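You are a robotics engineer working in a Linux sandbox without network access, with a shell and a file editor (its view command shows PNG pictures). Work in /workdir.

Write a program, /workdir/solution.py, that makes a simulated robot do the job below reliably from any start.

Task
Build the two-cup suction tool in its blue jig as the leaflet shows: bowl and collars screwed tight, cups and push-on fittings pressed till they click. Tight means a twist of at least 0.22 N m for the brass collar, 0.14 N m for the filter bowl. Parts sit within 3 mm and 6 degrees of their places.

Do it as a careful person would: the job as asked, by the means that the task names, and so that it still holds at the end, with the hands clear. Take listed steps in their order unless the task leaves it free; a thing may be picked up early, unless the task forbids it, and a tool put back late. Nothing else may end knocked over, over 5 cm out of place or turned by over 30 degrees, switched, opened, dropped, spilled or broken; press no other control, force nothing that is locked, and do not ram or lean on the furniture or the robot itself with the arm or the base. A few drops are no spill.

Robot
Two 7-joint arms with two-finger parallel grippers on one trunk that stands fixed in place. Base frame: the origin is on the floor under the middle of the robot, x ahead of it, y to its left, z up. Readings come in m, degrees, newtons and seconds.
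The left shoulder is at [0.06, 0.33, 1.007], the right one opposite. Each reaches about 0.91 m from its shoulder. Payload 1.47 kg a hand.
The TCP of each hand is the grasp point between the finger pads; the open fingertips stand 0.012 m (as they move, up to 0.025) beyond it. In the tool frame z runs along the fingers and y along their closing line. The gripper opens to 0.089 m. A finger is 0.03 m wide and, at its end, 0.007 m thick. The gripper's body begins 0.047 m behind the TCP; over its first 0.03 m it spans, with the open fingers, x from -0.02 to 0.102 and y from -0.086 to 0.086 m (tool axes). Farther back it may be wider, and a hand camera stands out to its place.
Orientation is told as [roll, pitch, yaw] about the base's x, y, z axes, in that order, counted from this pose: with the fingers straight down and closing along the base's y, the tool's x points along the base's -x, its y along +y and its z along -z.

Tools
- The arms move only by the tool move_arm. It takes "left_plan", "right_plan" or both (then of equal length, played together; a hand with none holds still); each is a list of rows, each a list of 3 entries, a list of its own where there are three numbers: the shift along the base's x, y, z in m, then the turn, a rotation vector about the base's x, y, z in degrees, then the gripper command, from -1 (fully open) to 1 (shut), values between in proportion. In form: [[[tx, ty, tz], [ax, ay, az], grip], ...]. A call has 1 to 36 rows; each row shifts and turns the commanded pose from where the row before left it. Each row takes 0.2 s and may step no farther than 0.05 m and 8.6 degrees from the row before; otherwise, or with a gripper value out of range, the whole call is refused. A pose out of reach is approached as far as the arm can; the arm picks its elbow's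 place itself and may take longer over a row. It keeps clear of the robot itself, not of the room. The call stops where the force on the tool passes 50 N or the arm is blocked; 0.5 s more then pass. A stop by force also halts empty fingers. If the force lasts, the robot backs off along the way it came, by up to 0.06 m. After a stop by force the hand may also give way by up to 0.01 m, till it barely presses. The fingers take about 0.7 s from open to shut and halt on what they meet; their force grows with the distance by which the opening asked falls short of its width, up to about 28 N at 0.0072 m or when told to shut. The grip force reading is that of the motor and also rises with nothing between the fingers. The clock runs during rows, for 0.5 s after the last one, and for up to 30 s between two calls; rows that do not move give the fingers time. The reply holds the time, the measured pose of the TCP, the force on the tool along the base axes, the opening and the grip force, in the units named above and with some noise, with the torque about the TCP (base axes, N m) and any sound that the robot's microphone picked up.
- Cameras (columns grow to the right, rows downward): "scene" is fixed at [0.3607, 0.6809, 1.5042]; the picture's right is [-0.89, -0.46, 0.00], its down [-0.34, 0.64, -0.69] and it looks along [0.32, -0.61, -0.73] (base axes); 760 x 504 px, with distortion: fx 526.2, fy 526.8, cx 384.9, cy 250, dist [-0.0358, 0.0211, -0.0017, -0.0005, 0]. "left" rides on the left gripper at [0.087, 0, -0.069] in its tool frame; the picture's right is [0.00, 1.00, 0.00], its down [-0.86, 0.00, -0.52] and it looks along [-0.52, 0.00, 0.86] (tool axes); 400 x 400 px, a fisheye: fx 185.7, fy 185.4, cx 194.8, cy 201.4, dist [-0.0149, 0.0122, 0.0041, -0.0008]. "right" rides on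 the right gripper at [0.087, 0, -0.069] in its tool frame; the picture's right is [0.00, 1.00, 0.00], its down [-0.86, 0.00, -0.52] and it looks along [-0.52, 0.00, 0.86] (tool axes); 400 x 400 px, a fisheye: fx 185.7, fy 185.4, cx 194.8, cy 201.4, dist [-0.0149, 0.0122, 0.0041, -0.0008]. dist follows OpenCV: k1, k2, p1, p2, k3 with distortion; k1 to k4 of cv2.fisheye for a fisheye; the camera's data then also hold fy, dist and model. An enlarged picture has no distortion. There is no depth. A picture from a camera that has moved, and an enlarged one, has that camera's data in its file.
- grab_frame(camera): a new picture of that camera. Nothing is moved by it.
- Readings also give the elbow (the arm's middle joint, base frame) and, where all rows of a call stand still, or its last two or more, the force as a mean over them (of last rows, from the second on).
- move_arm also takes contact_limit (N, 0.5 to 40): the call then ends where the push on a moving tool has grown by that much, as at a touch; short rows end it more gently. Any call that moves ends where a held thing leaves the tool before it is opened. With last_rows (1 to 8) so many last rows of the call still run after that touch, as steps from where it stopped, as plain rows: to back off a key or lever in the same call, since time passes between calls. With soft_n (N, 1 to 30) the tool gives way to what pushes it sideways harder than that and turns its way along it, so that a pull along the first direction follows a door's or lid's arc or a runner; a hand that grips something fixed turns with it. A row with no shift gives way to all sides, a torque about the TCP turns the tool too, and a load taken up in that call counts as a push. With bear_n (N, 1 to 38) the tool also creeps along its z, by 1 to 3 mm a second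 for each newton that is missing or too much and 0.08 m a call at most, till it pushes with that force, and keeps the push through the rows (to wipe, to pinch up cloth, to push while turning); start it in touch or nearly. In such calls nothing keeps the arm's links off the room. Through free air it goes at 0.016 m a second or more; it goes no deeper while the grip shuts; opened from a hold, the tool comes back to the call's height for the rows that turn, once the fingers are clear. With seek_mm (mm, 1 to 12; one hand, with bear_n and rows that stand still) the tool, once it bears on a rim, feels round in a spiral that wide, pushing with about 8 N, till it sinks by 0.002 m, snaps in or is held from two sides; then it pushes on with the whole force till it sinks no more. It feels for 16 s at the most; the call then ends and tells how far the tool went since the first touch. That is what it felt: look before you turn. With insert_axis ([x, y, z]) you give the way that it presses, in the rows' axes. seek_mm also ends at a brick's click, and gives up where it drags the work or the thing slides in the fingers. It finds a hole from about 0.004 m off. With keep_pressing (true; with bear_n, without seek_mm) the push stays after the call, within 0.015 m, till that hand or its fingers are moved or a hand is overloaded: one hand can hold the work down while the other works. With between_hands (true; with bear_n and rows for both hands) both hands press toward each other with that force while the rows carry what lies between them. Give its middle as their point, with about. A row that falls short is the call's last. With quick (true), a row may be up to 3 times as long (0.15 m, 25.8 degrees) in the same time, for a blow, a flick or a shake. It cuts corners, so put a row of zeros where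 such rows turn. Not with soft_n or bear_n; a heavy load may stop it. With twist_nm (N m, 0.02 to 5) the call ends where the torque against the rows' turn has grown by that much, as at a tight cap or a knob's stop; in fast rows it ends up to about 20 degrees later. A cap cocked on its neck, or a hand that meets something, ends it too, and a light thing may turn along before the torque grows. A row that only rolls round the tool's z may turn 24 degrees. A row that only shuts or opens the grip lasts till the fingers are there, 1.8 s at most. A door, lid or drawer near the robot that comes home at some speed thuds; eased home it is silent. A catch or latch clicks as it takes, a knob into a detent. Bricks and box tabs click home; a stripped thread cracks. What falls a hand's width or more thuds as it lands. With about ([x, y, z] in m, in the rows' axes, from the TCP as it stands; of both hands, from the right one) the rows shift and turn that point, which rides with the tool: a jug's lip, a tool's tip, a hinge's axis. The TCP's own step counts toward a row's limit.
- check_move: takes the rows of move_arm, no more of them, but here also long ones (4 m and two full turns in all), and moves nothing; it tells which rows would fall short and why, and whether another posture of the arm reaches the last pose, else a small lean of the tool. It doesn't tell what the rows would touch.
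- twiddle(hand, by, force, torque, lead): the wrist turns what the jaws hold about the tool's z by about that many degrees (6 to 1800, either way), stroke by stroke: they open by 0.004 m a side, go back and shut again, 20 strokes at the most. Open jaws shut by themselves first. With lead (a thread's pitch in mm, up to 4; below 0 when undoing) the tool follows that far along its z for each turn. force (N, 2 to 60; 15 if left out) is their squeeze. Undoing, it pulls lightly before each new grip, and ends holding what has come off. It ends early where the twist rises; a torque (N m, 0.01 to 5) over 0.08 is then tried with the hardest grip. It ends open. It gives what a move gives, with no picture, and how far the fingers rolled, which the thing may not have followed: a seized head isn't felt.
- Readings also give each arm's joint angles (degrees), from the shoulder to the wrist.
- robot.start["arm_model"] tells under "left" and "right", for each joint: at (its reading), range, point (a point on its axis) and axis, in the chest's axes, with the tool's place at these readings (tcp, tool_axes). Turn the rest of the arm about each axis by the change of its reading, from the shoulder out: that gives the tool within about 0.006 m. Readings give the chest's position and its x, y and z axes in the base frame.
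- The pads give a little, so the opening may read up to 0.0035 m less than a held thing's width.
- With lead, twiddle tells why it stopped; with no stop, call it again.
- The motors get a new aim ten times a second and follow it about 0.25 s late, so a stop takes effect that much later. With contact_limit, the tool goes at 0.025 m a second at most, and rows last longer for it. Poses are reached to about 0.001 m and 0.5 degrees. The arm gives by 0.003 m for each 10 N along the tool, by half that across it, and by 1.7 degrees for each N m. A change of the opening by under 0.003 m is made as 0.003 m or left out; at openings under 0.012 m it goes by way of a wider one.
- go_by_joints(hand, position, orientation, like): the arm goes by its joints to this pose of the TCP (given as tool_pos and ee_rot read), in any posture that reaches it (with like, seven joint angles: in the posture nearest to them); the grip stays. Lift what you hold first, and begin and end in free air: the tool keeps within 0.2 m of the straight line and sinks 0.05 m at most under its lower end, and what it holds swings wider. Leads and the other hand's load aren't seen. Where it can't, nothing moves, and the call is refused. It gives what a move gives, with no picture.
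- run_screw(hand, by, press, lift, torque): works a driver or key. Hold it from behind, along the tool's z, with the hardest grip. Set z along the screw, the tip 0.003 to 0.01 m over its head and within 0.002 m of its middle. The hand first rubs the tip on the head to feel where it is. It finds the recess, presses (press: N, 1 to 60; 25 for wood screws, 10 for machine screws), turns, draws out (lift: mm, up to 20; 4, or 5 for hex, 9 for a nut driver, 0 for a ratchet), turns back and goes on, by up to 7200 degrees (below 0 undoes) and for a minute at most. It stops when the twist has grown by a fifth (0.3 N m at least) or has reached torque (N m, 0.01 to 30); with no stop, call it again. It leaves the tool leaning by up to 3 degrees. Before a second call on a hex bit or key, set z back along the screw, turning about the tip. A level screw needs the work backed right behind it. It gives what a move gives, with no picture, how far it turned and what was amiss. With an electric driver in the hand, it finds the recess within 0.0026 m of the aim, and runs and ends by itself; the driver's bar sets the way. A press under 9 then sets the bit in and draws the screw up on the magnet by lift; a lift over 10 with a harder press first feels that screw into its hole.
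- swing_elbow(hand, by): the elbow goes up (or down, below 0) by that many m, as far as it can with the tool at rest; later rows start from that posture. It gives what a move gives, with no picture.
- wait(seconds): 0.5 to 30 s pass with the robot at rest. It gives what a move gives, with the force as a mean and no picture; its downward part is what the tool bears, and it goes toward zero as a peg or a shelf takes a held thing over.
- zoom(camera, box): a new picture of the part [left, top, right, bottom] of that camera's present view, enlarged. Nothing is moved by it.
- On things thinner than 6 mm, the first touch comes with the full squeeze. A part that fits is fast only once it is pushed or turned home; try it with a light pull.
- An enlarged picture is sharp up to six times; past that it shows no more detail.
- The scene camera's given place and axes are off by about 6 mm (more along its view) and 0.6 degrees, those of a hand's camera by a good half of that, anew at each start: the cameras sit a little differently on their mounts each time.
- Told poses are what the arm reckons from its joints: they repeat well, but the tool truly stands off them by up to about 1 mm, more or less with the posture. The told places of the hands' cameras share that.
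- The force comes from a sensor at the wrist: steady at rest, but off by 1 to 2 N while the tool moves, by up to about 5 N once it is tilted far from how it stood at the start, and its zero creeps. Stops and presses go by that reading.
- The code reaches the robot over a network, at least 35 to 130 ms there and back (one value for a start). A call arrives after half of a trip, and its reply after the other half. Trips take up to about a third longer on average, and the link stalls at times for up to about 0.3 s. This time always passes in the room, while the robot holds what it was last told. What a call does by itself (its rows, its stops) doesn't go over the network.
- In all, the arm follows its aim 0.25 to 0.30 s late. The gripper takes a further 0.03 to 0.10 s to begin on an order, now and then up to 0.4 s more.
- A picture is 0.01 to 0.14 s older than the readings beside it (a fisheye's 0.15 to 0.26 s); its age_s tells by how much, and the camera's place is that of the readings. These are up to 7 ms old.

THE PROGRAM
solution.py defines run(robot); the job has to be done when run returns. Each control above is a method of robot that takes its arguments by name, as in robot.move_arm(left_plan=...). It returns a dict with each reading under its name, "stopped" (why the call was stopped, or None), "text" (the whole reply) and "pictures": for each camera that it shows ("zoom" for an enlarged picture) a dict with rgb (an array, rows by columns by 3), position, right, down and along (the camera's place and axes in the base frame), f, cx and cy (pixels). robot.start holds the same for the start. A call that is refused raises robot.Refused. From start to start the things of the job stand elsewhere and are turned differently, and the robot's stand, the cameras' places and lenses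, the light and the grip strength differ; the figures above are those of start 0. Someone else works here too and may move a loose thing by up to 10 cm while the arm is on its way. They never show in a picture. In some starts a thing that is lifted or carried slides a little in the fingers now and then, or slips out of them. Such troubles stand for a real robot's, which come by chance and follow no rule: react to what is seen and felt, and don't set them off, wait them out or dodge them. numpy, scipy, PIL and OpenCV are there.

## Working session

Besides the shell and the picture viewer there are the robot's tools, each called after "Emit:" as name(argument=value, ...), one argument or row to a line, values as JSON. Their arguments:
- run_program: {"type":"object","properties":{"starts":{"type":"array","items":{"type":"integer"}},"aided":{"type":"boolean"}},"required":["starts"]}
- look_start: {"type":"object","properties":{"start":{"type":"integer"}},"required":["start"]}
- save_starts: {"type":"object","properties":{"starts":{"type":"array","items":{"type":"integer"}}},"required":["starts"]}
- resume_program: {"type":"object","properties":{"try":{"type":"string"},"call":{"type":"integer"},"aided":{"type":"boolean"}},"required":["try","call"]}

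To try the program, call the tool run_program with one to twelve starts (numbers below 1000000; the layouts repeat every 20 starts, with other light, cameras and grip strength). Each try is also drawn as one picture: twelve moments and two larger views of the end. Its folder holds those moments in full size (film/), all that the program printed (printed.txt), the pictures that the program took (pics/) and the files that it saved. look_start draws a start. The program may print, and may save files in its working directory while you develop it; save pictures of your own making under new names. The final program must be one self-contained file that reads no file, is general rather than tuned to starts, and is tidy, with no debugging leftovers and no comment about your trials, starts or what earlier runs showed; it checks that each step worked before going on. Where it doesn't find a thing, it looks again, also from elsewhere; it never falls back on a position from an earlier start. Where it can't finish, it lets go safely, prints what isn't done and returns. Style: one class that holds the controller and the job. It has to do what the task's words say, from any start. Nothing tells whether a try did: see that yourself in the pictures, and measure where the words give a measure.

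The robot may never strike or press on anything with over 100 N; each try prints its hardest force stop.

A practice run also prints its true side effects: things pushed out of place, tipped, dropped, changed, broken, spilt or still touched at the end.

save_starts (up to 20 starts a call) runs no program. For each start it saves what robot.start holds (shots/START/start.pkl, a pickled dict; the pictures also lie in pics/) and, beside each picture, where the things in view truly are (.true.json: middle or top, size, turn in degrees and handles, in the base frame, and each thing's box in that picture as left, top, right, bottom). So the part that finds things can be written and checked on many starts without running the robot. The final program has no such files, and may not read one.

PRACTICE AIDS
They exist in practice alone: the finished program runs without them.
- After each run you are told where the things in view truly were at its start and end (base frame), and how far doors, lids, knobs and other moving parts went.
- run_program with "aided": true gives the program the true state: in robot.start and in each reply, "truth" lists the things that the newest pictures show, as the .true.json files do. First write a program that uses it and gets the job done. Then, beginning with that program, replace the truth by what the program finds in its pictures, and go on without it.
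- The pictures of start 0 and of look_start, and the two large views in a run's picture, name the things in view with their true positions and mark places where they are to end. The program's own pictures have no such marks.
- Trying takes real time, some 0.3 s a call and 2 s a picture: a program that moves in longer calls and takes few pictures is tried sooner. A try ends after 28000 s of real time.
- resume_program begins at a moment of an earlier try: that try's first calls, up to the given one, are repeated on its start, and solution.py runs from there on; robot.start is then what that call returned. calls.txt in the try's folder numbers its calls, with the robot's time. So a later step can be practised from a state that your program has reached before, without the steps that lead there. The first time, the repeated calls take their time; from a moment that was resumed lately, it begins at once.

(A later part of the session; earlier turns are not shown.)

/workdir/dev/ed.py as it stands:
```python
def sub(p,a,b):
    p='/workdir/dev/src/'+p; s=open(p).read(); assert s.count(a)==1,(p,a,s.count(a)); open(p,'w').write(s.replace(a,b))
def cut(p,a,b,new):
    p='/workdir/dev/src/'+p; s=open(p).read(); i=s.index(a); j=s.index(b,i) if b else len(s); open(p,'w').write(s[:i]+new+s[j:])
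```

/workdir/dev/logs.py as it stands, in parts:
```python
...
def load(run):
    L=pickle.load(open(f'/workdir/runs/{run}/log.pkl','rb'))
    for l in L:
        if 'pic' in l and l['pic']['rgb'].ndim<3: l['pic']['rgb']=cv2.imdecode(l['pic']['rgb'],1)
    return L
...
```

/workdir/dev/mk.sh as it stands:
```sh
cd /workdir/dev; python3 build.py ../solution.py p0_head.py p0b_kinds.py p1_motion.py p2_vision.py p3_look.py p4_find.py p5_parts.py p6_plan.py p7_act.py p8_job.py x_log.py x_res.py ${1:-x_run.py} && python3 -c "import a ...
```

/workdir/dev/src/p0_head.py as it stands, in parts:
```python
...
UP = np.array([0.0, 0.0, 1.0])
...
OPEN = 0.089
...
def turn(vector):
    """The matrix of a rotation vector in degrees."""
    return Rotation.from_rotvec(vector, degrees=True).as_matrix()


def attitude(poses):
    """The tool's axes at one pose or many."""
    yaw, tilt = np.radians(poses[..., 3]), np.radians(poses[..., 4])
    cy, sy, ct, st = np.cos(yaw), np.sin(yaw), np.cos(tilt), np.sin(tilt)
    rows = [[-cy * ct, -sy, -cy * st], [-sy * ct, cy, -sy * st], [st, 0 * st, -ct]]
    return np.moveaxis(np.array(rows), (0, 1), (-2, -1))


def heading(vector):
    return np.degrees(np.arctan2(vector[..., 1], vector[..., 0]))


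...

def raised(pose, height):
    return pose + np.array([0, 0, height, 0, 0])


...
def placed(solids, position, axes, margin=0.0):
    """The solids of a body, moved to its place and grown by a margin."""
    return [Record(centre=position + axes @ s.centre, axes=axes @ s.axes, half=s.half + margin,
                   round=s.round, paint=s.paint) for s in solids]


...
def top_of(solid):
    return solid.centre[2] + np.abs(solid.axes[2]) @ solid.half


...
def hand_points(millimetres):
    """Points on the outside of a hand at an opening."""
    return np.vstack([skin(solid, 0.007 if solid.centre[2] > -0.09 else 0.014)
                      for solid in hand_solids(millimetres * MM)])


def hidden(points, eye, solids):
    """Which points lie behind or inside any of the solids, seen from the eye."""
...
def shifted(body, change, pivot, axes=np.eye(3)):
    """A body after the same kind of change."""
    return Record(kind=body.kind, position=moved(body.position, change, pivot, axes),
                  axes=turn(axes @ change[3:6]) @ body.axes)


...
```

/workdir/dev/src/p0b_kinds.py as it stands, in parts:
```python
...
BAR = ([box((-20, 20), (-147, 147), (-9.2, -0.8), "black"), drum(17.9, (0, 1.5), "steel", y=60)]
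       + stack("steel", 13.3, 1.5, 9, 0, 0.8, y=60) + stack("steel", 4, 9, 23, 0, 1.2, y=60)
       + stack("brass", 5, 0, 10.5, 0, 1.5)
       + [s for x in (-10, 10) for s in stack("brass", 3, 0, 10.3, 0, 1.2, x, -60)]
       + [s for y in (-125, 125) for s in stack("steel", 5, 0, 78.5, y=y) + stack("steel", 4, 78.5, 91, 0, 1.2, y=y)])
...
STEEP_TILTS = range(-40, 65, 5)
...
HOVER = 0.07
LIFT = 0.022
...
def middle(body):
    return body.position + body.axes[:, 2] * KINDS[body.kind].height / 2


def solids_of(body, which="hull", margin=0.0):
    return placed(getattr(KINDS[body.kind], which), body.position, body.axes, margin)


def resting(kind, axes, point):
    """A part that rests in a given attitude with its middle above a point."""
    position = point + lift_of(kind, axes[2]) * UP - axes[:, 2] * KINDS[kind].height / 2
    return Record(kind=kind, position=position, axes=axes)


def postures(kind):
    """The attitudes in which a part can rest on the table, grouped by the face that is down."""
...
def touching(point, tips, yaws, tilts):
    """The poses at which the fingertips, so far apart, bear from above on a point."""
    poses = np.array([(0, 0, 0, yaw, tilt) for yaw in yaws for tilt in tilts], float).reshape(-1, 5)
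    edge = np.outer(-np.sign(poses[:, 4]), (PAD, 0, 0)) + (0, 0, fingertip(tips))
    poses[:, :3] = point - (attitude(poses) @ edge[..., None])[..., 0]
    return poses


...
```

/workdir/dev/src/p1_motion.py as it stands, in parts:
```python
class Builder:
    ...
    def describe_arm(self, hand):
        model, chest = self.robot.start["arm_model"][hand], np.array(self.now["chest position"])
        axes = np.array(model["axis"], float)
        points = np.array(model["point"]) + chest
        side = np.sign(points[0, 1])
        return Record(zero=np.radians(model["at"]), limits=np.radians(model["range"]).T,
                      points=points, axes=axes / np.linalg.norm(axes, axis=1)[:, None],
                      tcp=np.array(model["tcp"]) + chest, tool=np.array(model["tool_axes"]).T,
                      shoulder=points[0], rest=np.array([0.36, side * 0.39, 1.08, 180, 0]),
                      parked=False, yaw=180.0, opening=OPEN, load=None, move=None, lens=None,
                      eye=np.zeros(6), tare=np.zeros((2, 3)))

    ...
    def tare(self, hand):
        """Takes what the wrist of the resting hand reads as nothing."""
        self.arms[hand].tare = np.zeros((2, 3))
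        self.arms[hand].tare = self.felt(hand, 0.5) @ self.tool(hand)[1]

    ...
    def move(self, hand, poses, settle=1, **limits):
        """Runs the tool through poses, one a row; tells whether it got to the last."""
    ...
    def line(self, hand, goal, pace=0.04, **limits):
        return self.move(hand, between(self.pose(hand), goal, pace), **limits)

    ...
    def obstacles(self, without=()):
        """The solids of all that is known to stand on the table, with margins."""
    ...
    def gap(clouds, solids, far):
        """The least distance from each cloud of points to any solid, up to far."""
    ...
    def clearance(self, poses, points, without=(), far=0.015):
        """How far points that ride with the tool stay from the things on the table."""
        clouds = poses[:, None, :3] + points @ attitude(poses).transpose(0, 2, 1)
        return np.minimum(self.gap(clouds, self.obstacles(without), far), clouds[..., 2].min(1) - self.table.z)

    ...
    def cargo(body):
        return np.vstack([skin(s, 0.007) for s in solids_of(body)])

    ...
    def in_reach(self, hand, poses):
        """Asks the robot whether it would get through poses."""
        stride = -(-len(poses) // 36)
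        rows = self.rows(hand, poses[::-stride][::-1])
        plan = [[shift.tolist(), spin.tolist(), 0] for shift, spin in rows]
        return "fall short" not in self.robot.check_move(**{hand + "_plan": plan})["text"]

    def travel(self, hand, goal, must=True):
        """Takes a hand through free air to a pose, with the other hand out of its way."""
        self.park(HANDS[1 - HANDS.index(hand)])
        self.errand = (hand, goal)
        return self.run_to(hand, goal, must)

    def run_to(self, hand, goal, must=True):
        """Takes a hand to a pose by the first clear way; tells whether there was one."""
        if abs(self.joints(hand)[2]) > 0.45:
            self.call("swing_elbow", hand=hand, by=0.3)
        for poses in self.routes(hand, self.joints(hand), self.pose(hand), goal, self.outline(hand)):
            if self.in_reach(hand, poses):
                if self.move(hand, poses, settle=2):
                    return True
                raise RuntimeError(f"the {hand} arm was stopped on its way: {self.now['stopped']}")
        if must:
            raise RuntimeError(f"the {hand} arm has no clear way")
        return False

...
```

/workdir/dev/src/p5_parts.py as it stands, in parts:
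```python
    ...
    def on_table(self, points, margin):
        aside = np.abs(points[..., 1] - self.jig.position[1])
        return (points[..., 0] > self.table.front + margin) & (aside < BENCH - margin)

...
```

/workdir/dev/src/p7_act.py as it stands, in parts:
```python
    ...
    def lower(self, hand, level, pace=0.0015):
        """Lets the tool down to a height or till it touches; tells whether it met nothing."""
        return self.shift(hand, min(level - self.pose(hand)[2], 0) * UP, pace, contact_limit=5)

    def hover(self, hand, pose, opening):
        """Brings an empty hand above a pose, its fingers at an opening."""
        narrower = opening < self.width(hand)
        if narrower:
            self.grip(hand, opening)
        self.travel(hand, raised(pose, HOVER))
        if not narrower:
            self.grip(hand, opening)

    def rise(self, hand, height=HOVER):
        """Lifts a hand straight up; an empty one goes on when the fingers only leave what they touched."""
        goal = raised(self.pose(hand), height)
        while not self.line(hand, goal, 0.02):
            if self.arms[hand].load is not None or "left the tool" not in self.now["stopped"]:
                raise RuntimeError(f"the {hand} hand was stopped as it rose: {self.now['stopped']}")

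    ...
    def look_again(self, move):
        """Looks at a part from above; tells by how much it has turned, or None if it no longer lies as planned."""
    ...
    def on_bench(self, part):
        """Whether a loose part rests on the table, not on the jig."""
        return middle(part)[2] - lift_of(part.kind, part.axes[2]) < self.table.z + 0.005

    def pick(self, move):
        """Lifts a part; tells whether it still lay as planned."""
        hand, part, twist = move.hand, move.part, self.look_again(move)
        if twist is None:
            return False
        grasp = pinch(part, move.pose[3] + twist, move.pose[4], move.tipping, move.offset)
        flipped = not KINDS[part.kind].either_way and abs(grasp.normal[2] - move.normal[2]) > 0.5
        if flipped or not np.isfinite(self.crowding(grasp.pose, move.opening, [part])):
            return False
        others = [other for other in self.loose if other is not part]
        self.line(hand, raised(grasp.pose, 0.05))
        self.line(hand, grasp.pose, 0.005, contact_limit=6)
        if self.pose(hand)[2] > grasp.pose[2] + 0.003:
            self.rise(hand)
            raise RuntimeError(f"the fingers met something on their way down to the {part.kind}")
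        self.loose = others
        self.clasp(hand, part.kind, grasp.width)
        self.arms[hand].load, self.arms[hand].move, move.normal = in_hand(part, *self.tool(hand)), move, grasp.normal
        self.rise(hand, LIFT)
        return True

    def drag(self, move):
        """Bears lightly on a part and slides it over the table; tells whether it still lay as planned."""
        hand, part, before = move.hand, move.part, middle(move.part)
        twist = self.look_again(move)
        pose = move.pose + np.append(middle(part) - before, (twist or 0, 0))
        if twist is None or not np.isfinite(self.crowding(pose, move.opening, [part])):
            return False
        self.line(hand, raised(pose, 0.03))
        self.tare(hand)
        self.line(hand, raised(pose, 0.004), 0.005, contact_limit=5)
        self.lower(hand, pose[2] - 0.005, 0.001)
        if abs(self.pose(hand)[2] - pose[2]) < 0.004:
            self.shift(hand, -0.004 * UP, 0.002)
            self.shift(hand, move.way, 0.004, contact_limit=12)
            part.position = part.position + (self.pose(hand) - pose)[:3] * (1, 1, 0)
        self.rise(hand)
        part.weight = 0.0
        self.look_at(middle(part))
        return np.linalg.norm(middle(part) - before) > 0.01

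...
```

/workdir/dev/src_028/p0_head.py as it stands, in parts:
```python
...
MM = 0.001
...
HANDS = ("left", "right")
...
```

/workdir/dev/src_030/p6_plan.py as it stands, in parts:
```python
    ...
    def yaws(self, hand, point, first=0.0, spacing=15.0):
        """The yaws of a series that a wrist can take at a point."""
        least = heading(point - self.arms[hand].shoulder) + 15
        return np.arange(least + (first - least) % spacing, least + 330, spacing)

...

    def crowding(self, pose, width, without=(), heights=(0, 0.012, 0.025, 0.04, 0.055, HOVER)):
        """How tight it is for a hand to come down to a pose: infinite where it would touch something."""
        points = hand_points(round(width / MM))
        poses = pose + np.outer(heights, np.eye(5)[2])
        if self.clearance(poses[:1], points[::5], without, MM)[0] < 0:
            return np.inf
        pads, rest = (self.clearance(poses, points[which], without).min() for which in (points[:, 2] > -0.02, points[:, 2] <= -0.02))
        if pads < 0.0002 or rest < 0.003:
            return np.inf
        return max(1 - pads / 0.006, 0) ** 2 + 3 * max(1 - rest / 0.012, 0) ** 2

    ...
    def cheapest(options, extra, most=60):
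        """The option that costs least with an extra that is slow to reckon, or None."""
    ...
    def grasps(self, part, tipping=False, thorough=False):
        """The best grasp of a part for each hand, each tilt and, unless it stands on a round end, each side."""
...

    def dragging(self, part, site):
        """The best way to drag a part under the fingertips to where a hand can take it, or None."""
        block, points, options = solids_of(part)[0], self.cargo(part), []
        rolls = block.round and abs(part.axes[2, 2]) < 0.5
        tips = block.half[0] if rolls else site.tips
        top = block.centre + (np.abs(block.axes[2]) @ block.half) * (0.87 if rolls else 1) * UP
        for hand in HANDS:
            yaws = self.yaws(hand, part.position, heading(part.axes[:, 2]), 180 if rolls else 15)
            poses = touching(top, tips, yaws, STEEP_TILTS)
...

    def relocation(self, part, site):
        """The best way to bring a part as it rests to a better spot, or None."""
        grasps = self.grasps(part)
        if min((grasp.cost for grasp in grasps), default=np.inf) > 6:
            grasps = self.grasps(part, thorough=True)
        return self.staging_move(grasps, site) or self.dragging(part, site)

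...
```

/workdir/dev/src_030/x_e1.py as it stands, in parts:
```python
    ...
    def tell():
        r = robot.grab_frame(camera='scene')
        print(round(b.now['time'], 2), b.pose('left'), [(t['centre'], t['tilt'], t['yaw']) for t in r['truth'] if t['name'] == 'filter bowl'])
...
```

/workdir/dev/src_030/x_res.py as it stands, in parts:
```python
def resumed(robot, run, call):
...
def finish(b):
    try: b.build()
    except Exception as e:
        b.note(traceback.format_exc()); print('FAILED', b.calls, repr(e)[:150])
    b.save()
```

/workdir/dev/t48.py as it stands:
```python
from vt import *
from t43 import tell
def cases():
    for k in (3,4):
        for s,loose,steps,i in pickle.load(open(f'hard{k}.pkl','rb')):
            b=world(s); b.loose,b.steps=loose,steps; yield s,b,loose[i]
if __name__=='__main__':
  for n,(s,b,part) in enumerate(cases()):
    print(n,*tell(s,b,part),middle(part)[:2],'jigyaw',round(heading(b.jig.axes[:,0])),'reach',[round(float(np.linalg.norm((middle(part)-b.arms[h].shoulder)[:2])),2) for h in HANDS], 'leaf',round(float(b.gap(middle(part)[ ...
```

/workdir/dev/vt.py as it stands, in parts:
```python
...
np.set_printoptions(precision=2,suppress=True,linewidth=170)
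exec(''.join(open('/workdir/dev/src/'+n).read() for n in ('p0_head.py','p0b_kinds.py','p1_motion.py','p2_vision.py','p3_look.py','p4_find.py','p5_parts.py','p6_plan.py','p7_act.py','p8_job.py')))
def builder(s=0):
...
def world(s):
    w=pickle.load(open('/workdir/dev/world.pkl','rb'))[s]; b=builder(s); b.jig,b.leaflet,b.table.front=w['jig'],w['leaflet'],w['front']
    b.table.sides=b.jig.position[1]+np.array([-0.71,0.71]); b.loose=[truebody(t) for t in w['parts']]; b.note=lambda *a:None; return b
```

```bash
cd /workdir/dev; cat > e4.py <<'E'
from ed import *
cut('p6_plan.py','    def dragging(','    def relocation(','''    def dragging(self, part):
        """The best way to drag a part under the shut fingertips toward where a hand can take it, or None."""
        block, points, solids = solids_of(part)[0], self.cargo(part), self.obstacles([part])
        rolls = block.round and abs(part.axes[2, 2]) < 0.5
        top, outward = np.append(block.centre[:2], top_of(block)), self.jig.axes[:, 0] * np.sign(self.jig.axes[0, 0])
        touches, moves, outlooks = [], [], {}
        for hand, aside in product(HANDS, {0, 0 if rolls else block.half[0] - 0.004}):
            poses = touching(top + aside * outward, 0, self.yaws(hand, top), STEEP_TILTS)
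            touches += [Record(hand=hand, part=part, pose=pose, opening=0, cost=strain + 50 * aside + self.crowding(pose, 0, [part]))
                        for pose, strain in zip(poses, self.strain(hand, poses)) if np.isfinite(strain)]
        touches = sorted((touch for touch in touches if np.isfinite(touch.cost)), key=lambda touch: touch.cost)
        angles = heading(part.axes[:, 2]) + np.array([-12, 0, 12, 168, 180, 192]) if rolls else range(0, 360, 15)
        for far, angle in product((0.025, 0.05, 0.08, 0.12), angles if touches else ()):
            way = far * turn([0, 0, angle])[:, 0]
            steps = np.linspace(0, 1, int(far / 0.008))[:, None] * way
            room = self.gap(points + steps[:, None], solids, 0.004)
            if room.min() >= min(room[0], 0.002) - 0.0005 and self.on_table(top + way, 0.05):
                beside = abs((top + way - self.jig.position) @ self.jig.axes[:, 1])
                moves.append(Record(way=way, steps=np.pad(steps, ((0, 0), (0, 2))), cost=20 * far + 50 * max(0.24 - beside, 0)))

        def extra(move):
            for touch in touches[:40]:
                poses = touch.pose + move.steps[::-1]
                tight = self.strain(touch.hand, poses[:1])[0] + self.crowding(poses[0], 0, [part])
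                if np.isfinite(tight) and all(np.isfinite(self.crowding(pose, 0, [part], (0,))) for pose in poses):
                    vars(move).update(vars(touch), cost=move.cost)
                    moved_on = shifted(part, np.append(move.way / MM, (0, 0, 0)), part.position)
                    loose, self.loose = self.loose, [other for other in self.loose if other is not part]
                    outlook, self.loose = min([grasp.cost for grasp in self.grasps(moved_on)] + [20]), loose
                    return (touch.cost + tight) / 2 + outlook
            return np.inf

        return self.cheapest(moves, extra, 100)

''')
sub('p6_plan.py','self.dragging(part, site)','self.dragging(part)')
sub('p6_plan.py','touches, moves, outlooks = [], [], {}','touches, moves = [], []')
E
python3 e4.py; export OMP_NUM_THREADS=1; cat > t49.py <<'E'
from t48 import *
for n,(s,b,part) in enumerate(cases()):
    if n%2!=int(sys.argv[1]): continue
    t=time.time(); out=[n,*tell(s,b,part)]
    for k in range(5):
        g=b.grasps(part,thorough=True); g=min(g,key=lambda g:g.cost) if g else None
        if g: out+=['GRASP',round(float(g.cost),1)]; break
        d=b.dragging(part)
        if not d: out+=['STUCK']; break
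        part.position=part.position+d.way; out+=[(d.hand[0],*d.pose[3:].round().tolist(),*(d.way[:2]*100).round().tolist())]
    print(*out,round(time.time()-t),flush=True)
E
(python3 t49.py 0 > o0.txt &  python3 t49.py 1 > o1.txt; wait); sort -n o0.txt o1.txt | sed 's/array//g; s/\.0//g'
```

```text
0 18 sleeve [ 06 -07] 0.68 up GRASP 7.7 3
1 12 spring [ 0.1  -0.14] 0.73 -171 ('r', 240, 35, -2, -1) ('r', 240, 35, 2, -0) ('r', 240, 40, -2, -1) ('r', 225, 30, 2, -0) GRASP 8 3
2 7 cup [ 07 -03] 0.68 up GRASP 7.1 3
3 17 spring [07 01] 0.68 48 STUCK 1
4 15 bush [ 06 -09] 0.73 -90 STUCK 1
5 5 spring [06 04] 0.68 -90 ('l', 165, 5, 2, 12) GRASP 1.3 2
6 14 silencer [-06 -02] 0.63 -90 ('l', 150, 25, -0, 12) GRASP 3.2 6
7 9 sensor [06 0.12] 0.68 90 ('l', 225, 5, -0, 8) GRASP 0.4 4
8 2 filter [06 06] 0.78 -90 STUCK 1
9 18 filter [0.15 02] 0.68 152 GRASP 6.3 0
10 12 bush [06 01] 0.73 -90 ('l', 180, 15, -0, 5) ('l', 165, 15, 1, 2) ('l', 180, 15, -1, -2) ('l', 165, 15, 1, 2) ('l', 180, 15, -1, -2) 5
11 5 collar [ 07 -05] 0.68 up ('r', 210, 20, 4, -7) GRASP 1.2 11
12 18 spring [06 05] 0.68 90 ('l', 165, 5, 2, 12) GRASP 1.1 2
13 12 spring [ 0.1  -0.12] 0.73 up ('r', 225, 35, -3, -12) GRASP 0.4 3
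14 7 bush [07 04] 0.68 -61 ('l', 195, 15, 2, -4) GRASP 1.7 3
15 12 silencer [ 06 -06] 0.73 up STUCK 3
16 5 sleeve [ 06 -05] 0.68 up GRASP 8.7 3
17 12 ejector [ 07 -09] 0.73 up ('r', 255, 50, -0, -12) GRASP 0.7 3
18 0 sleeve [06 07] 0.68 90 GRASP 10.4 1
19 15 spring [06 02] 0.73 90 STUCK 1
20 12 collar [ 07 -01] 0.73 up STUCK 3
21 1 filter [06 01] 0.68 up ('l', 225, 15, 0, 8) GRASP 0.9 10
22 10 spring [06 05] 0.68 90 ('l', 165, 5, 2, 12) GRASP 1.1 2
23 11 bush [06 0.12] 0.68 90 GRASP 7.5 1
24 15 filter [06 0.14] 0.73 up GRASP 8.3 2
25 17 bush [06 05] 0.68 -85 ('l', 180, 15, 1, 5) ('l', 90, 35, -1, 12) GRASP 2.5 5
26 2 collar [0.15 0.16] 0.78 up GRASP 7.7 1
27 12 collar [09 02] 0.73 up STUCK 3
28 12 silencer [06 05] 0.73 90 STUCK 1
29 11 cup [ 07 -0.13] 0.68 up ('r', 270, 50, -0, -12) GRASP 0.2 4
30 9 cup [ 07 -05] 0.68 up ('r', 225, 20, 3, -12) GRASP 0.7 12
31 18 cup [ 07 -0.15] 0.68 up ('r', 255, 40, -0, -8) GRASP 0.1 4
32 5 sleeve [ 09 -0.13] 0.68 95 GRASP 7.1 0
33 7 spring [ 06 -08] 0.68 -90 STUCK 1
34 15 silencer [06 0.  ] 0.73 90 STUCK 1
35 12 bush [08 0.  ] 0.73 -164 STUCK 1
36 11 collar [ 07 -0.12] 0.68 up ('l', 120, 25, 2, 2) GRASP 2.6 11
37 4 spring [08 06] 0.68 -164 ('l', 150, 15, 2, 1) GRASP 3.6 2
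38 10 collar [ 07 -06] 0.68 up ('l', 150, 20, 2, 2) GRASP 2.9 10
39 2 filter [07 0.11] 0.78 up STUCK 2
40 12 sleeve [ 06 -0.18] 0.73 2 ('r', 225, 30, 5, -1) GRASP 2.3 1
```

```bash
cd /workdir/dev; cat > e5.py <<'E'
from ed import *
sub('p0_head.py','''def raised(pose, height):
    return pose + np.array([0, 0, height, 0, 0])''','''def raised(pose, height, way=UP):
    return pose + np.append(height * way, (0, 0))''')
cut('p6_plan.py','    def crowding(','        if self.clearance(poses[:1]','''    def way_out(self, pose):
        """The direction in which a hand leaves a pose: up, or back along its fingers from under the bar."""
        tips = pose[:3] + hand_points(40)[hand_points(40)[:, 2] > 0] @ attitude(pose).T
        bar = placed(BAR[:1], self.jig.position, self.jig.axes, 0.003)
        under = pose[2] < self.jig.position[2] - 0.01 and hidden(tips, pose[:3] + 10 * UP, bar).any()
        return -attitude(pose)[:, 2] if under else UP

    def crowding(self, pose, width, without=(), heights=(0, 0.012, 0.025, 0.04, 0.055, HOVER)):
        """How tight it is for a hand to come down to a pose: infinite where it would touch something."""
        points, way = hand_points(round(width / MM)), self.way_out(pose)
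        poses = np.array([raised(pose, height, way) for height in heights])
''')
sub('p1_motion.py','yaw=180.0, opening=OPEN,','yaw=180.0, way=UP, opening=OPEN,')
sub('p1_motion.py','''            if self.in_reach(hand, poses):
''','''            if self.in_reach(hand, poses):
                self.arms[hand].way = UP
''')
sub('p7_act.py','''        self.travel(hand, raised(pose, HOVER))
''','''        self.travel(hand, raised(pose, HOVER, self.way_out(pose)))
        self.arms[hand].way = self.way_out(pose)
''')
sub('p7_act.py','''        """Lifts a hand straight up; an empty one goes on when the fingers only leave what they touched."""
        goal = raised(self.pose(hand), height)''','''        """Lifts a hand the way it came; an empty one goes on when the fingers only leave what they touched."""
        goal = raised(self.pose(hand), height, self.arms[hand].way)''')
sub('p7_act.py','self.line(hand, raised(grasp.pose, 0.05))','self.line(hand, raised(grasp.pose, 0.05, self.arms[hand].way))')
sub('p7_act.py','        self.rise(hand, LIFT)\n','        self.rise(hand, LIFT if self.on_bench(part) else HOVER)\n')
sub('p7_act.py','''        twist = self.look_again(move)
        pose = move.pose + np.append(middle(part) - before, (twist or 0, 0))
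        if twist is None or''','''        twist = self.look_again(move)
        pose = move.pose + np.append(middle(part) - before, (0, 0))
        if twist is None or''')
sub('p7_act.py','''        self.line(hand, raised(pose, 0.03))
        self.tare(hand)
        self.line(hand, raised(pose, 0.004), 0.005, contact_limit=5)
        self.lower(hand, pose[2] - 0.005, 0.001)
        if abs(self.pose(hand)[2] - pose[2]) < 0.004:''','''        self.line(hand, raised(pose, 0.03, self.arms[hand].way))
        self.tare(hand)
        if self.line(hand, raised(pose, 0.004), 0.005, contact_limit=5):
            self.lower(hand, pose[2] - 0.012, 0.001)
        if -0.011 < self.pose(hand)[2] - pose[2] < 0.005:''')
E
python3 e5.py; export OMP_NUM_THREADS=1; cat > t51.py <<'E'
from vt import *
from t43 import tell
rng=np.random.default_rng(int(sys.argv[1])); n=0
while n<14:
    s=int(rng.integers(20)); b=world(s); part=b.loose[rng.integers(len(b.loose))]
    for sites in b.steps:
        if sites[0].kind==part.kind: break
        b.loose=[p for p in b.loose if p.kind!=sites[0].kind]
        for x in sites: x.foot=x.seat
    groups=postures(part.kind); g=groups[-1] if (rng.random()<0.75 and part.kind not in('cup','collar')) else groups[rng.integers(len(groups)-1)]
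    new=resting(part.kind,turn([0,0,rng.uniform(0,360)])@g[0],b.jig.position+(rng.uniform(-.043,.043),rng.uniform(-.12,.12),-0.058))
    part.position,part.axes=new.position,new.axes
    if b.gap(b.cargo(part)[None]+0.002*UP,b.obstacles([part]),0.01)[0]<0.0002: continue
    n+=1; t=time.time(); out=[*tell(s,b,part)]
    for k in range(3):
        g=b.grasps(part,thorough=True); g=min(g,key=lambda g:g.cost) if g else None
        if g: out+=['GRASP',g.pose[3:].round(),round(float(g.cost),1)]; break
        d=b.dragging(part)
        if not d: out+=['STUCK']; break
        part.position=part.position+d.way; out+=[(d.hand[0],*d.pose[3:].round().tolist(),*(d.way[:2]*100).round().tolist())]
    print(*out,round(time.time()-t),flush=True)
E
(python3 t51.py 0 > o0.txt &  python3 t51.py 1 > o1.txt; wait); cat o0.txt o1.txt | sed 's/array//g' | sort -t'[' -k2 -n
```

```text
15 silencer [-0.04 -0.06] 0.73 2 GRASP [182.  25.] 1.2 1
17 collar [-0.04  0.07] 0.68 up GRASP [180.  20.] 0.4 4
18 cup [-0.04  0.05] 0.68 up GRASP [176.  25.] 1.0 5
2 filter [-0.04  0.03] 0.78 75 GRASP [165.  35.] 3.7 1
5 sensor [-0.04  0.06] 0.68 -141 GRASP [219.  50.] 3.3 1
6 ejector [-0.04  0.04] 0.63 -148 ('l', 225.0, 60.0, -3.0, 12.0) GRASP [212.   5.] 0.0 4
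15 bowl [-0.03 -0.1 ] 0.73 -161 STUCK 1
17 sleeve [-0.03  0.03] 0.68 up GRASP [161.  35.] 2.3 6
2 filter [-0.03 -0.06] 0.78 55 STUCK 1
10 silencer [-0.02  0.07] 0.68 up GRASP [173.  45.] 3.8 7
17 sensor [-0.02 -0.07] 0.68 -149 STUCK 2
9 ejector [-0.02  0.07] 0.68 up STUCK 2
15 sleeve [-0.01  0.09] 0.73 145 STUCK 1
16 sleeve [-0.01  0.1 ] 0.63 104 STUCK 2
4 spring [-0.01 -0.08] 0.68 up GRASP [186.  55.] 5.5 7
8 collar [-0.01  0.06] 0.68 up STUCK 7
9 bush [-0.01  0.09] 0.68 32 STUCK 1
12 ejector [0.  0.1] 0.73 -97 STUCK 1
17 filter [ 0.   -0.11] 0.68 up STUCK 6
18 collar [-0.    0.06] 0.68 up STUCK 6
6 collar [ 0.   -0.07] 0.63 up STUCK 9
5 spring [0.01 0.1 ] 0.68 -170 STUCK 1
17 bowl [ 0.03 -0.05] 0.68 29 STUCK 1
17 ejector [ 0.03 -0.08] 0.68 up ('l', 120.0, 25.0, 2.0, -1.0) ('l', 105.0, 35.0, -0.0, -2.0) ('l', 105.0, 40.0, 0.0, 2.0) 12
6 bush [0.03 0.07] 0.63 -60 STUCK 2
2 ejector [ 0.04 -0.08] 0.78 up STUCK 1
6 bush [ 0.04 -0.1 ] 0.63 up ('r', 165.0, 5.0, 4.0, -3.0) GRASP [140.   5.] 0.0 15
9 collar [ 0.04 -0.04] 0.68 up STUCK 5
```

```bash
cd /workdir/runs; for s in 030_start20 030_start21 030_start27 030_start29 030_start35 028_start15 028_start18; do echo == $s; grep -E "CHAOS|TROUBLE|HUNT |advance" $s/notes.txt | awk '/HUNT|no hand/ {c++} {print}' | tail -n 24 | cut -c1-110 | awk '!seen[$3 $4 $5 $6]++' | head -7; done; head -3 030_start20/calls.txt
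```

```text
== 030_start20
319 546 CHAOS sensor from [-0.001  0.001  0.127] to (array([-0.   ,  0.001,  0.086]), 4)
319 546 TROUBLE the left arm was stopped on its way: chaos
319 546 advance sensor 12
319 546 HUNT sensor [0.681 0.089 0.87 ]
387 650 HUNT sensor None
453 758 TROUBLE no loose sensor is to be seen
== 030_start21
334 618 TROUBLE the right arm was stopped on its way: chaos
334 618 advance sensor 12
334 618 HUNT sensor [0.576 0.175 0.793]
356 663 CHAOS sensor from [-0.083 -0.327  0.053] to (array([-0.093, -0.291,  0.012]), 90)
356 663 HUNT sensor [ 0.597 -0.187  0.792]
375 702 advance sensor 13
407 760 CHAOS sensor from [-0.017 -0.074  0.205] to (array([-0.014, -0.084,  0.084]), 0)
== 030_start27
342 598 TROUBLE the left arm was stopped on its way: stopped in row 5 (left hand): the held thing left the too
342 598 advance ejector 11
342 598 HUNT ejector [ 0.597 -0.025  0.845]
352 617 advance ejector 12
364 641 HUNT ejector [0.657 0.021 0.867]
434 752 HUNT ejector None
500 861 TROUBLE no loose ejector is to be seen
== 030_start29
70 105 advance filter 15
95 146 advance filter 14
95 146 advance bowl 14
134 207 advance bowl 13
177 312 advance sensor 13
191 332 CHAOS sensor from [ 0.105 -0.009  0.089] to (array([0.14 , 0.003, 0.012]), 90)
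191 332 TROUBLE the left arm was stopped on its way: chaos
== 030_start35
583 927 advance silencer 10
583 927 HUNT silencer [ 0.623 -0.084  0.804]
606 967 advance silencer 11
620 988 CHAOS silencer from [-0.041 -0.022  0.155] to (array([-0.024, -0.04 ,  0.017]), 91)
620 988 TROUBLE the left arm was stopped on its way: chaos
620 988 HUNT silencer [0.708 0.047 0.894]
681 1080 HUNT silencer None
== 028_start15
523 804 advance spring 8
552 849 advance spring 7
552 849 advance sleeve 7
585 895 advance sleeve 6
617 944 TROUBLE the sleeve does not sit well on its pin
617 944 advance sleeve 5
621 949 advance sleeve 4
== 028_start18
399 646 advance silencer 10
418 666 advance bush 10
455 720 advance bush 9
485 766 advance bush 8
485 766 advance spring 8
512 812 advance spring 7
524 837 TROUBLE the left arm was stopped on its way: stopped in row 6 (left hand): the held thing left the too
1 4.1 s go_by_joints
2 7.4 s go_by_joints
3 7.5 s check_move
```

```bash
cd /workdir/runs; for s in 030_start29 028_start15 028_start18; do grep -E "TROUBLE|HUNT|advance" $s/notes.txt | tail -n 22 | cut -c1-120 | head -7; done; for p in 030_start20:319 030_start21:407 030_start27:364 030_start29:191 030_start35:620; do grep -E "^${p#*:} " ${p%:*}/calls.txt; done; python3 -c "
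import pickle
for r in ('030_start21','030_start27','030_start35','028_start15','028_start18'): print(r,sorted(pickle.load(open(r+'/states.pkl','rb')))[-14:])"
```

```text
95 146 advance filter 14
95 146 advance bowl 14
110 172 advance bowl 14
134 207 advance bowl 13
177 312 advance sensor 13
191 332 TROUBLE the left arm was stopped on its way: chaos
191 332 advance sensor 12
552 849 advance sleeve 7
556 854 advance sleeve 7
585 895 advance sleeve 6
585 895 advance sleeve 6
617 944 TROUBLE the sleeve does not sit well on its pin
617 944 advance sleeve 5
621 949 advance sleeve 4
455 720 advance bush 9
485 766 advance bush 8
485 766 advance spring 8
512 812 advance spring 7
512 812 advance spring 7
524 837 TROUBLE the left arm was stopped on its way: stopped in row 6 (left hand): the held thing left the tool; the com
524 837 advance spring 6
319 546.6 s grab_frame
407 759.8 s grab_frame
364 640.9 s move_arm
191 331.9 s grab_frame
620 988.2 s grab_frame
030_start21 [194, 209, 236, 278, 296, 313, 334, 356, 375, 392, 407, 540, 611, 680]
030_start27 [232, 247, 265, 293, 309, 328, 342, 352, 364, 500, 567, 635, 704, 771]
030_start35 [449, 469, 489, 509, 537, 567, 583, 606, 620, 739, 797, 858, 916, 976]
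028_start15 [470, 499, 523, 552, 556, 585, 617, 621, 656, 660, 663, 666, 669, 672]
028_start18 [355, 376, 399, 418, 455, 485, 512, 524, 530, 533, 536, 539, 542, 545]
```

```bash
cd /workdir/dev; cat > mkres.py <<'E'
import sys,re
T={}
for a in sys.argv[1:]:
    run,call=a.split(':'); line=[l for l in open(f'/workdir/runs/{run}/calls.txt') if l.startswith(call+' ')][0]
    T[float(line.split()[1])]=(run,int(call))
open('src/x_e2.py','w').write(f'''
def run(robot):
    T={T!r}
    b=resumed(robot,*T[min(T,key=lambda t:abs(t-robot.start['time']))])
    for arm in b.arms.values(): arm.way=getattr(arm,'way',UP)
    b.steps=b.steps[:{'' if False else 'next(i for i,s in enumerate(b.steps) if not all(x.done for x in s))+1'}]
    finish(b)
''')
print(T)
E
grep -E "^6[2-7]. " ../runs/028_start15/notes.txt | grep -E "TROUBLE|HUNT|move" | cut -c1-150 | head -5; python3 mkres.py 030_start20:319 030_start21:407 030_start27:364 030_start29:191 030_start35:620 028_start15:660 028_start18:530; sh mk.sh x_e2.py
```

```text
621 949 HUNT sleeve [ 0.511 -0.028  0.753]
653 994 HUNTED True [([0.731, 0.215, 0.859], 0), ([0.788, -0.038, 0.752], 90)]
656 998 TROUBLE no hand can take the sleeve
660 1002 TROUBLE no hand can take the sleeve
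663 1006 TROUBLE no hand can take the sleeve
{546.6: ('030_start20', 319), 759.8: ('030_start21', 407), 640.9: ('030_start27', 364), 331.9: ('030_start29', 191), 988.2: ('030_start35', 620), 1002.4: ('028_start15', 660), 843.9: ('028_start18', 530)}
2133 ../solution.py
```

Emit:
resume_program(
  try="runs/030_start21",
  call=407,
  aided=true,
)

```text
start 21: the program ran to its end; ended at 890 s after 87 calls; force stops 0; side effects: none; picture: runs/033_start21/film.png
truly, at the start (base frame, m): guide bush middle [0.543, 0.132, 0.748], turned 31.0 degrees; stem spring middle [0.469, 0.242, 0.752], turned -93.0 degrees; stem sleeve middle [0.545, 0.048, 0.753], turned -41.0 degrees; guide bush middle [0.498, -0.098, 0.748], turned -116.0 degrees; stem spring middle [0.763, -0.048, 0.752], turned 107.0 degrees; stem sleeve middle [0.573, -0.122, 0.753], turned 101.0 degrees; filter element middle [0.65, 0.344, 0.755], turned -97.0 degrees; brass collar middle [0.771, 0.442, 0.746], turned -144.0 degrees; bellows cup middle [0.577, 0.441, 0.752], turned -58.0 degrees; brass collar middle [0.571, -0.054, 0.746], turned -42.0 degrees; bellows cup middle [0.718, -0.194, 0.752], turned 146.0 degrees; filter bowl middle [0.767, 0.128, 0.757], turned -62.0 degrees; vacuum sensor middle [0.645, -0.163, 0.752], turned 15.0 degrees; vacuum ejector middle [0.525, 0.303, 0.753], turned -67.0 degrees; bronze silencer middle [0.77, 0.197, 0.749], turned 46.0 degrees; tool bar middle [0.68, 0.14, 0.825], turned -90.0 degrees
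truly, at the end (base frame, m): guide bush middle [0.543, 0.132, 0.748], turned 31.0 degrees; stem spring middle [0.469, 0.242, 0.752], turned -93.0 degrees; stem sleeve middle [0.545, 0.048, 0.753], turned -41.0 degrees; guide bush middle [0.498, -0.098, 0.748], turned -116.0 degrees; stem spring middle [0.763, -0.048, 0.752], turned 107.0 degrees; stem sleeve middle [0.573, -0.122, 0.753], turned 101.0 degrees; filter element middle [0.68, 0.201, 0.83], turned -113.0 degrees; brass collar middle [0.771, 0.442, 0.746], turned -144.0 degrees; bellows cup middle [0.577, 0.441, 0.752], turned -58.0 degrees; brass collar middle [0.571, -0.054, 0.746], turned -42.0 degrees; bellows cup middle [0.718, -0.194, 0.752], turned 146.0 degrees; filter bowl middle [0.679, 0.201, 0.83], turned 94.0 degrees; vacuum sensor middle [0.679, 0.141, 0.824], turned 39.0 degrees; vacuum ejector middle [0.524, 0.303, 0.753], turned -67.0 degrees; bronze silencer middle [0.557, 0.294, 0.749], turned 61.0 degrees
The suction tool is built.
```

Emit:
resume_program(
  try="runs/030_start29",
  call=191,
  aided=true,
)

```text
start 29: the program ran to its end; ended at 496 s after 100 calls; force stops 0; side effects: none; picture: runs/034_start29/film.png
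truly, at the start (base frame, m): guide bush middle [0.7, 0.288, 0.748], turned 64.0 degrees; stem spring middle [0.657, 0.475, 0.752], turned 89.0 degrees; stem sleeve middle [0.794, 0.214, 0.753], turned 121.0 degrees; guide bush middle [0.761, -0.256, 0.748], turned -165.0 degrees; stem spring middle [0.516, -0.271, 0.752], turned -77.0 degrees; stem sleeve middle [0.589, -0.058, 0.753], turned -85.0 degrees; filter element middle [0.563, 0.22, 0.755], turned 52.0 degrees; brass collar middle [0.594, 0.133, 0.746], turned -112.0 degrees; bellows cup middle [0.496, 0.19, 0.752], turned -56.0 degrees; brass collar middle [0.615, -0.217, 0.746], turned 8.0 degrees; bellows cup middle [0.64, -0.301, 0.752], turned -94.0 degrees; filter bowl middle [0.565, 0.327, 0.757], turned -108.0 degrees; vacuum sensor middle [0.801, 0.016, 0.752], turned 63.0 degrees; vacuum ejector middle [0.525, 0.05, 0.753], turned 84.0 degrees; bronze silencer middle [0.559, -0.142, 0.749], turned 75.0 degrees
truly, at the end (base frame, m): guide bush middle [0.7, 0.288, 0.748], turned 64.0 degrees; stem spring middle [0.657, 0.475, 0.752], turned 89.0 degrees; stem sleeve middle [0.794, 0.214, 0.753], turned 121.0 degrees; guide bush middle [0.761, -0.256, 0.748], turned -165.0 degrees; stem spring middle [0.516, -0.271, 0.752], turned -77.0 degrees; stem sleeve middle [0.589, -0.058, 0.753], turned -85.0 degrees; filter element middle [0.68, 0.1, 0.83], turned 50.0 degrees; brass collar middle [0.594, 0.133, 0.746], turned -112.0 degrees; bellows cup middle [0.496, 0.19, 0.752], turned -56.0 degrees; brass collar middle [0.615, -0.217, 0.746], turned 8.0 degrees; bellows cup middle [0.64, -0.301, 0.752], turned -94.0 degrees; filter bowl middle [0.68, 0.1, 0.83], turned 86.0 degrees; vacuum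 sensor middle [0.68, 0.04, 0.824], turned -16.0 degrees; vacuum ejector middle [0.525, 0.05, 0.753], turned 84.0 degrees; bronze silencer middle [0.559, -0.142, 0.749], turned 75.0 degrees
The suction tool is built.
```

Emit:
resume_program(
  try="runs/030_start20",
  call=319,
  aided=true,
)

```text
start 20: the program ran to its end; ended at 580 s after 26 calls; force stops 0; side effects: none; picture: runs/035_start20/film.png
truly, at the start (base frame, m): guide bush middle [0.741, 0.364, 0.748], turned -86.0 degrees; stem spring middle [0.615, 0.33, 0.752], turned -62.0 degrees; stem sleeve middle [0.571, 0.147, 0.753], turned 82.0 degrees; guide bush middle [0.58, -0.223, 0.748], turned 138.0 degrees; stem spring middle [0.527, 0.132, 0.752], turned -135.0 degrees; stem sleeve middle [0.79, 0.083, 0.753], turned -176.0 degrees; filter element middle [0.705, 0.412, 0.755], turned 67.0 degrees; brass collar middle [0.748, 0.302, 0.746], turned -94.0 degrees; bellows cup middle [0.577, 0.233, 0.752], turned 13.0 degrees; brass collar middle [0.777, -0.123, 0.746], turned -43.0 degrees; bellows cup middle [0.68, -0.283, 0.752], turned -157.0 degrees; filter bowl middle [0.584, -0.12, 0.757], turned -148.0 degrees; vacuum sensor middle [0.552, 0.385, 0.752], turned -148.0 degrees; vacuum ejector middle [0.521, 0.005, 0.753], turned 47.0 degrees; bronze silencer middle [0.766, -0.062, 0.749], turned -165.0 degrees; tool bar middle [0.68, 0.09, 0.825], turned -90.0 degrees
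truly, at the end (base frame, m): guide bush middle [0.741, 0.364, 0.748], turned -86.0 degrees; stem spring middle [0.615, 0.33, 0.752], turned -62.0 degrees; stem sleeve middle [0.571, 0.147, 0.753], turned 82.0 degrees; guide bush middle [0.58, -0.223, 0.748], turned 138.0 degrees; stem spring middle [0.527, 0.132, 0.752], turned -135.0 degrees; stem sleeve middle [0.79, 0.083, 0.753], turned -176.0 degrees; filter element middle [0.681, 0.149, 0.83], turned 36.0 degrees; brass collar middle [0.748, 0.302, 0.746], turned -94.0 degrees; bellows cup middle [0.577, 0.233, 0.752], turned 13.0 degrees; brass collar middle [0.777, -0.123, 0.746], turned -43.0 degrees; bellows cup middle [0.68, -0.283, 0.752], turned -157.0 degrees; filter bowl middle [0.68, 0.15, 0.83], turned -73.0 degrees; vacuum sensor middle [0.68, 0.09, 0.824], turned 129.0 degrees; vacuum ejector middle [0.521, 0.005, 0.753], turned 47.0 degrees; bronze silencer middle [0.58, 0.06, 0.749], turned -50.0 degrees
The suction tool is built.
```

Emit:
resume_program(
  try="runs/030_start27",
  call=364,
  aided=true,
)

```text
start 27: the program ran to its end; ended at 767 s after 91 calls; force stops 0; side effects: none; picture: runs/036_start27/film.png
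truly, at the start (base frame, m): guide bush middle [0.504, -0.08, 0.748], turned 132.0 degrees; stem spring middle [0.471, 0.135, 0.752], turned 125.0 degrees; stem sleeve middle [0.564, 0.382, 0.753], turned 99.0 degrees; guide bush middle [0.477, 0.046, 0.748], turned -50.0 degrees; stem spring middle [0.804, -0.041, 0.752], turned -174.0 degrees; stem sleeve middle [0.616, -0.128, 0.753], turned 56.0 degrees; filter element middle [0.602, 0.248, 0.755], turned -137.0 degrees; brass collar middle [0.787, 0.228, 0.746], turned -177.0 degrees; bellows cup middle [0.763, 0.315, 0.752], turned 113.0 degrees; brass collar middle [0.535, -0.267, 0.746], turned 134.0 degrees; bellows cup middle [0.72, -0.31, 0.752], turned 130.0 degrees; filter bowl middle [0.661, 0.382, 0.757], turned -18.0 degrees; vacuum sensor middle [0.482, 0.319, 0.752], turned 79.0 degrees; vacuum ejector middle [0.555, 0.119, 0.753], turned -137.0 degrees; bronze silencer middle [0.686, 0.279, 0.749], turned -109.0 degrees; tool bar middle [0.68, 0.09, 0.825], turned -90.0 degrees
truly, at the end (base frame, m): guide bush middle [0.504, -0.08, 0.748], turned 132.0 degrees; stem spring middle [0.471, 0.135, 0.752], turned 125.0 degrees; stem sleeve middle [0.564, 0.382, 0.753], turned 99.0 degrees; guide bush middle [0.477, 0.046, 0.748], turned -50.0 degrees; stem spring middle [0.804, -0.041, 0.752], turned -174.0 degrees; stem sleeve middle [0.616, -0.128, 0.753], turned 56.0 degrees; filter element middle [0.681, 0.151, 0.83], turned 166.0 degrees; brass collar middle [0.787, 0.228, 0.746], turned -177.0 degrees; bellows cup middle [0.763, 0.315, 0.752], turned 113.0 degrees; brass collar middle [0.535, -0.267, 0.746], turned 134.0 degrees; bellows cup middle [0.72, -0.31, 0.752], turned 130.0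 degrees; filter bowl middle [0.68, 0.15, 0.83], turned 124.0 degrees; vacuum sensor middle [0.68, 0.09, 0.824], turned -17.0 degrees; vacuum ejector middle [0.68, 0.03, 0.824], turned 90.0 degrees; bronze silencer middle [0.686, 0.279, 0.749], turned -109.0 degrees
The suction tool is built.
```

Emit:
resume_program(
  try="runs/030_start35",
  call=620,
  aided=true,
)

```text
start 35: the program ran to its end; ended at 1056 s after 49 calls; force stops 0; side effects: none; picture: runs/037_start35/film.png
truly, at the start (base frame, m): guide bush middle [0.6, 0.402, 0.748], turned 19.0 degrees; stem spring middle [0.569, 0.082, 0.752], turned 106.0 degrees; stem sleeve middle [0.821, 0.114, 0.753], turned -69.0 degrees; guide bush middle [0.51, -0.195, 0.748], turned -84.0 degrees; stem spring middle [0.559, -0.244, 0.752], turned 61.0 degrees; stem sleeve middle [0.595, -0.008, 0.753], turned -37.0 degrees; filter element middle [0.53, 0.128, 0.755], turned -21.0 degrees; brass collar middle [0.699, 0.504, 0.746], turned 80.0 degrees; bellows cup middle [0.777, 0.294, 0.752], turned 124.0 degrees; brass collar middle [0.568, -0.181, 0.746], turned 64.0 degrees; bellows cup middle [0.741, -0.153, 0.752], turned -133.0 degrees; filter bowl middle [0.568, 0.484, 0.757], turned 125.0 degrees; vacuum sensor middle [0.589, 0.226, 0.752], turned 166.0 degrees; vacuum ejector middle [0.589, -0.103, 0.753], turned 69.0 degrees; bronze silencer middle [0.646, 0.09, 0.749], turned -101.0 degrees; tool bar middle [0.73, 0.09, 0.825], turned -90.0 degrees
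truly, at the end (base frame, m): guide bush middle [0.6, 0.402, 0.748], turned 19.0 degrees; stem spring middle [0.568, 0.081, 0.752], turned 106.0 degrees; stem sleeve middle [0.659, -0.134, 0.753], turned -90.0 degrees; guide bush middle [0.51, -0.195, 0.748], turned -84.0 degrees; stem spring middle [0.559, -0.244, 0.752], turned 61.0 degrees; stem sleeve middle [0.595, -0.008, 0.753], turned -37.0 degrees; filter element middle [0.73, 0.151, 0.83], turned -49.0 degrees; brass collar middle [0.699, 0.504, 0.746], turned 80.0 degrees; bellows cup middle [0.777, 0.294, 0.752], turned 124.0 degrees; brass collar middle [0.568, -0.181, 0.746], turned 64.0 degrees; bellows cup middle [0.741, -0.153, 0.752], turned -133.0 degrees; filter bowl middle [0.73, 0.151, 0.83], turned -178.0 degrees; vacuum sensor middle [0.73, 0.091, 0.824], turned 171.0 degrees; vacuum ejector middle [0.73, 0.031, 0.824], turned 90.0 degrees; bronze silencer middle [0.705, 0.051, 0.757], turned -11.0 degrees
Giving up: no hand can take the silencer.
Not done: silencer.
```

Emit:
resume_program(
  try="runs/028_start15",
  call=660,
  aided=true,
)

```text
start 15: the program ran to its end; ended at 1036 s after 26 calls; force stops 0; side effects: none; picture: runs/038_start15/film.png
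truly, at the start (base frame, m): guide bush middle [0.6, 0.402, 0.748], turned 19.0 degrees; stem spring middle [0.569, 0.081, 0.752], turned 106.0 degrees; stem sleeve middle [0.821, 0.114, 0.753], turned -69.0 degrees; guide bush middle [0.51, -0.195, 0.748], turned -84.0 degrees; stem spring middle [0.559, -0.244, 0.752], turned 61.0 degrees; stem sleeve middle [0.595, -0.008, 0.753], turned -37.0 degrees; filter element middle [0.53, 0.128, 0.755], turned -21.0 degrees; brass collar middle [0.699, 0.503, 0.746], turned 80.0 degrees; bellows cup middle [0.777, 0.293, 0.752], turned 124.0 degrees; brass collar middle [0.568, -0.182, 0.746], turned 64.0 degrees; bellows cup middle [0.741, -0.153, 0.752], turned -133.0 degrees; filter bowl middle [0.569, 0.484, 0.757], turned 125.0 degrees; vacuum sensor middle [0.59, 0.226, 0.752], turned 166.0 degrees; vacuum ejector middle [0.589, -0.103, 0.753], turned 69.0 degrees; bronze silencer middle [0.646, 0.09, 0.749], turned -101.0 degrees
truly, at the end (base frame, m): guide bush middle [0.731, 0.215, 0.814], turned 14.0 degrees; stem spring middle [0.731, 0.214, 0.834], turned 110.0 degrees; stem sleeve middle [0.731, 0.215, 0.859], turned -74.0 degrees; guide bush middle [0.731, -0.035, 0.814], turned -70.0 degrees; stem spring middle [0.731, -0.036, 0.834], turned 59.0 degrees; stem sleeve middle [0.788, -0.038, 0.752], turned -179.0 degrees; filter element middle [0.731, 0.15, 0.83], turned -49.0 degrees; brass collar middle [0.699, 0.503, 0.746], turned 80.0 degrees; bellows cup middle [0.777, 0.293, 0.752], turned 124.0 degrees; brass collar middle [0.568, -0.182, 0.746], turned 64.0 degrees; bellows cup middle [0.741, -0.153, 0.752], turned -133.0 degrees; filter bowl middle [0.73, 0.15, 0.83], turned -52.0 degrees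; vacuum sensor middle [0.73, 0.09, 0.824], turned -16.0 degrees; vacuum ejector middle [0.73, 0.03, 0.824], turned -89.0 degrees; bronze silencer middle [0.73, 0.03, 0.846], turned 92.0 degrees
Giving up: no hand can take the sleeve.
Not done: sleeve.
```

Emit:
resume_program(
  try="runs/028_start18",
  call=530,
  aided=true,
)

```text
start 18: the program ran to its end; ended at 1103 s after 92 calls; force stops 0; side effects: none; picture: runs/039_start18/film.png
truly, at the start (base frame, m): guide bush middle [0.59, 0.465, 0.748], turned -17.0 degrees; stem spring middle [0.6, 0.102, 0.752], turned -71.0 degrees; stem sleeve middle [0.502, 0.476, 0.753], turned -62.0 degrees; guide bush middle [0.506, 0.08, 0.748], turned -164.0 degrees; stem spring middle [0.577, -0.034, 0.752], turned 86.0 degrees; stem sleeve middle [0.768, 0.083, 0.753], turned 161.0 degrees; filter element middle [0.514, -0.065, 0.755], turned 97.0 degrees; brass collar middle [0.69, 0.328, 0.746], turned 78.0 degrees; bellows cup middle [0.56, 0.279, 0.752], turned -117.0 degrees; brass collar middle [0.778, -0.021, 0.746], turned -14.0 degrees; bellows cup middle [0.591, -0.221, 0.752], turned -109.0 degrees; filter bowl middle [0.53, 0.359, 0.757], turned 106.0 degrees; vacuum sensor middle [0.627, 0.389, 0.752], turned 178.0 degrees; vacuum ejector middle [0.602, -0.088, 0.753], turned 103.0 degrees; bronze silencer middle [0.542, 0.141, 0.749], turned 12.0 degrees; tool bar middle [0.68, 0.09, 0.825], turned -90.0 degrees
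truly, at the end (base frame, m): guide bush middle [0.68, 0.215, 0.814], turned -18.0 degrees; stem spring middle [0.68, 0.214, 0.834], turned 52.0 degrees; stem sleeve middle [0.502, 0.476, 0.753], turned -62.0 degrees; guide bush middle [0.679, -0.035, 0.814], turned -180.0 degrees; stem spring middle [0.68, -0.035, 0.834], turned 163.0 degrees; stem sleeve middle [0.768, 0.083, 0.753], turned 161.0 degrees; filter element middle [0.679, 0.15, 0.83], turned 98.0 degrees; brass collar middle [0.69, 0.328, 0.746], turned 78.0 degrees; bellows cup middle [0.56, 0.279, 0.752], turned -117.0 degrees; brass collar middle [0.488, -0.148, 0.746], turned -24.0 degrees; bellows cup middle [0.591, -0.221, 0.752], turned -109.0 degrees; filter bowl middle [0.68, 0.15, 0.83], turned -113.0 degrees; vacuum sensor middle [0.68, 0.09, 0.824], turned 14.0 degrees; vacuum ejector middle [0.68, 0.03, 0.824], turned -90.0 degrees; bronze silencer middle [0.68, 0.03, 0.846], turned -29.0 degrees
The suction tool is built.
```

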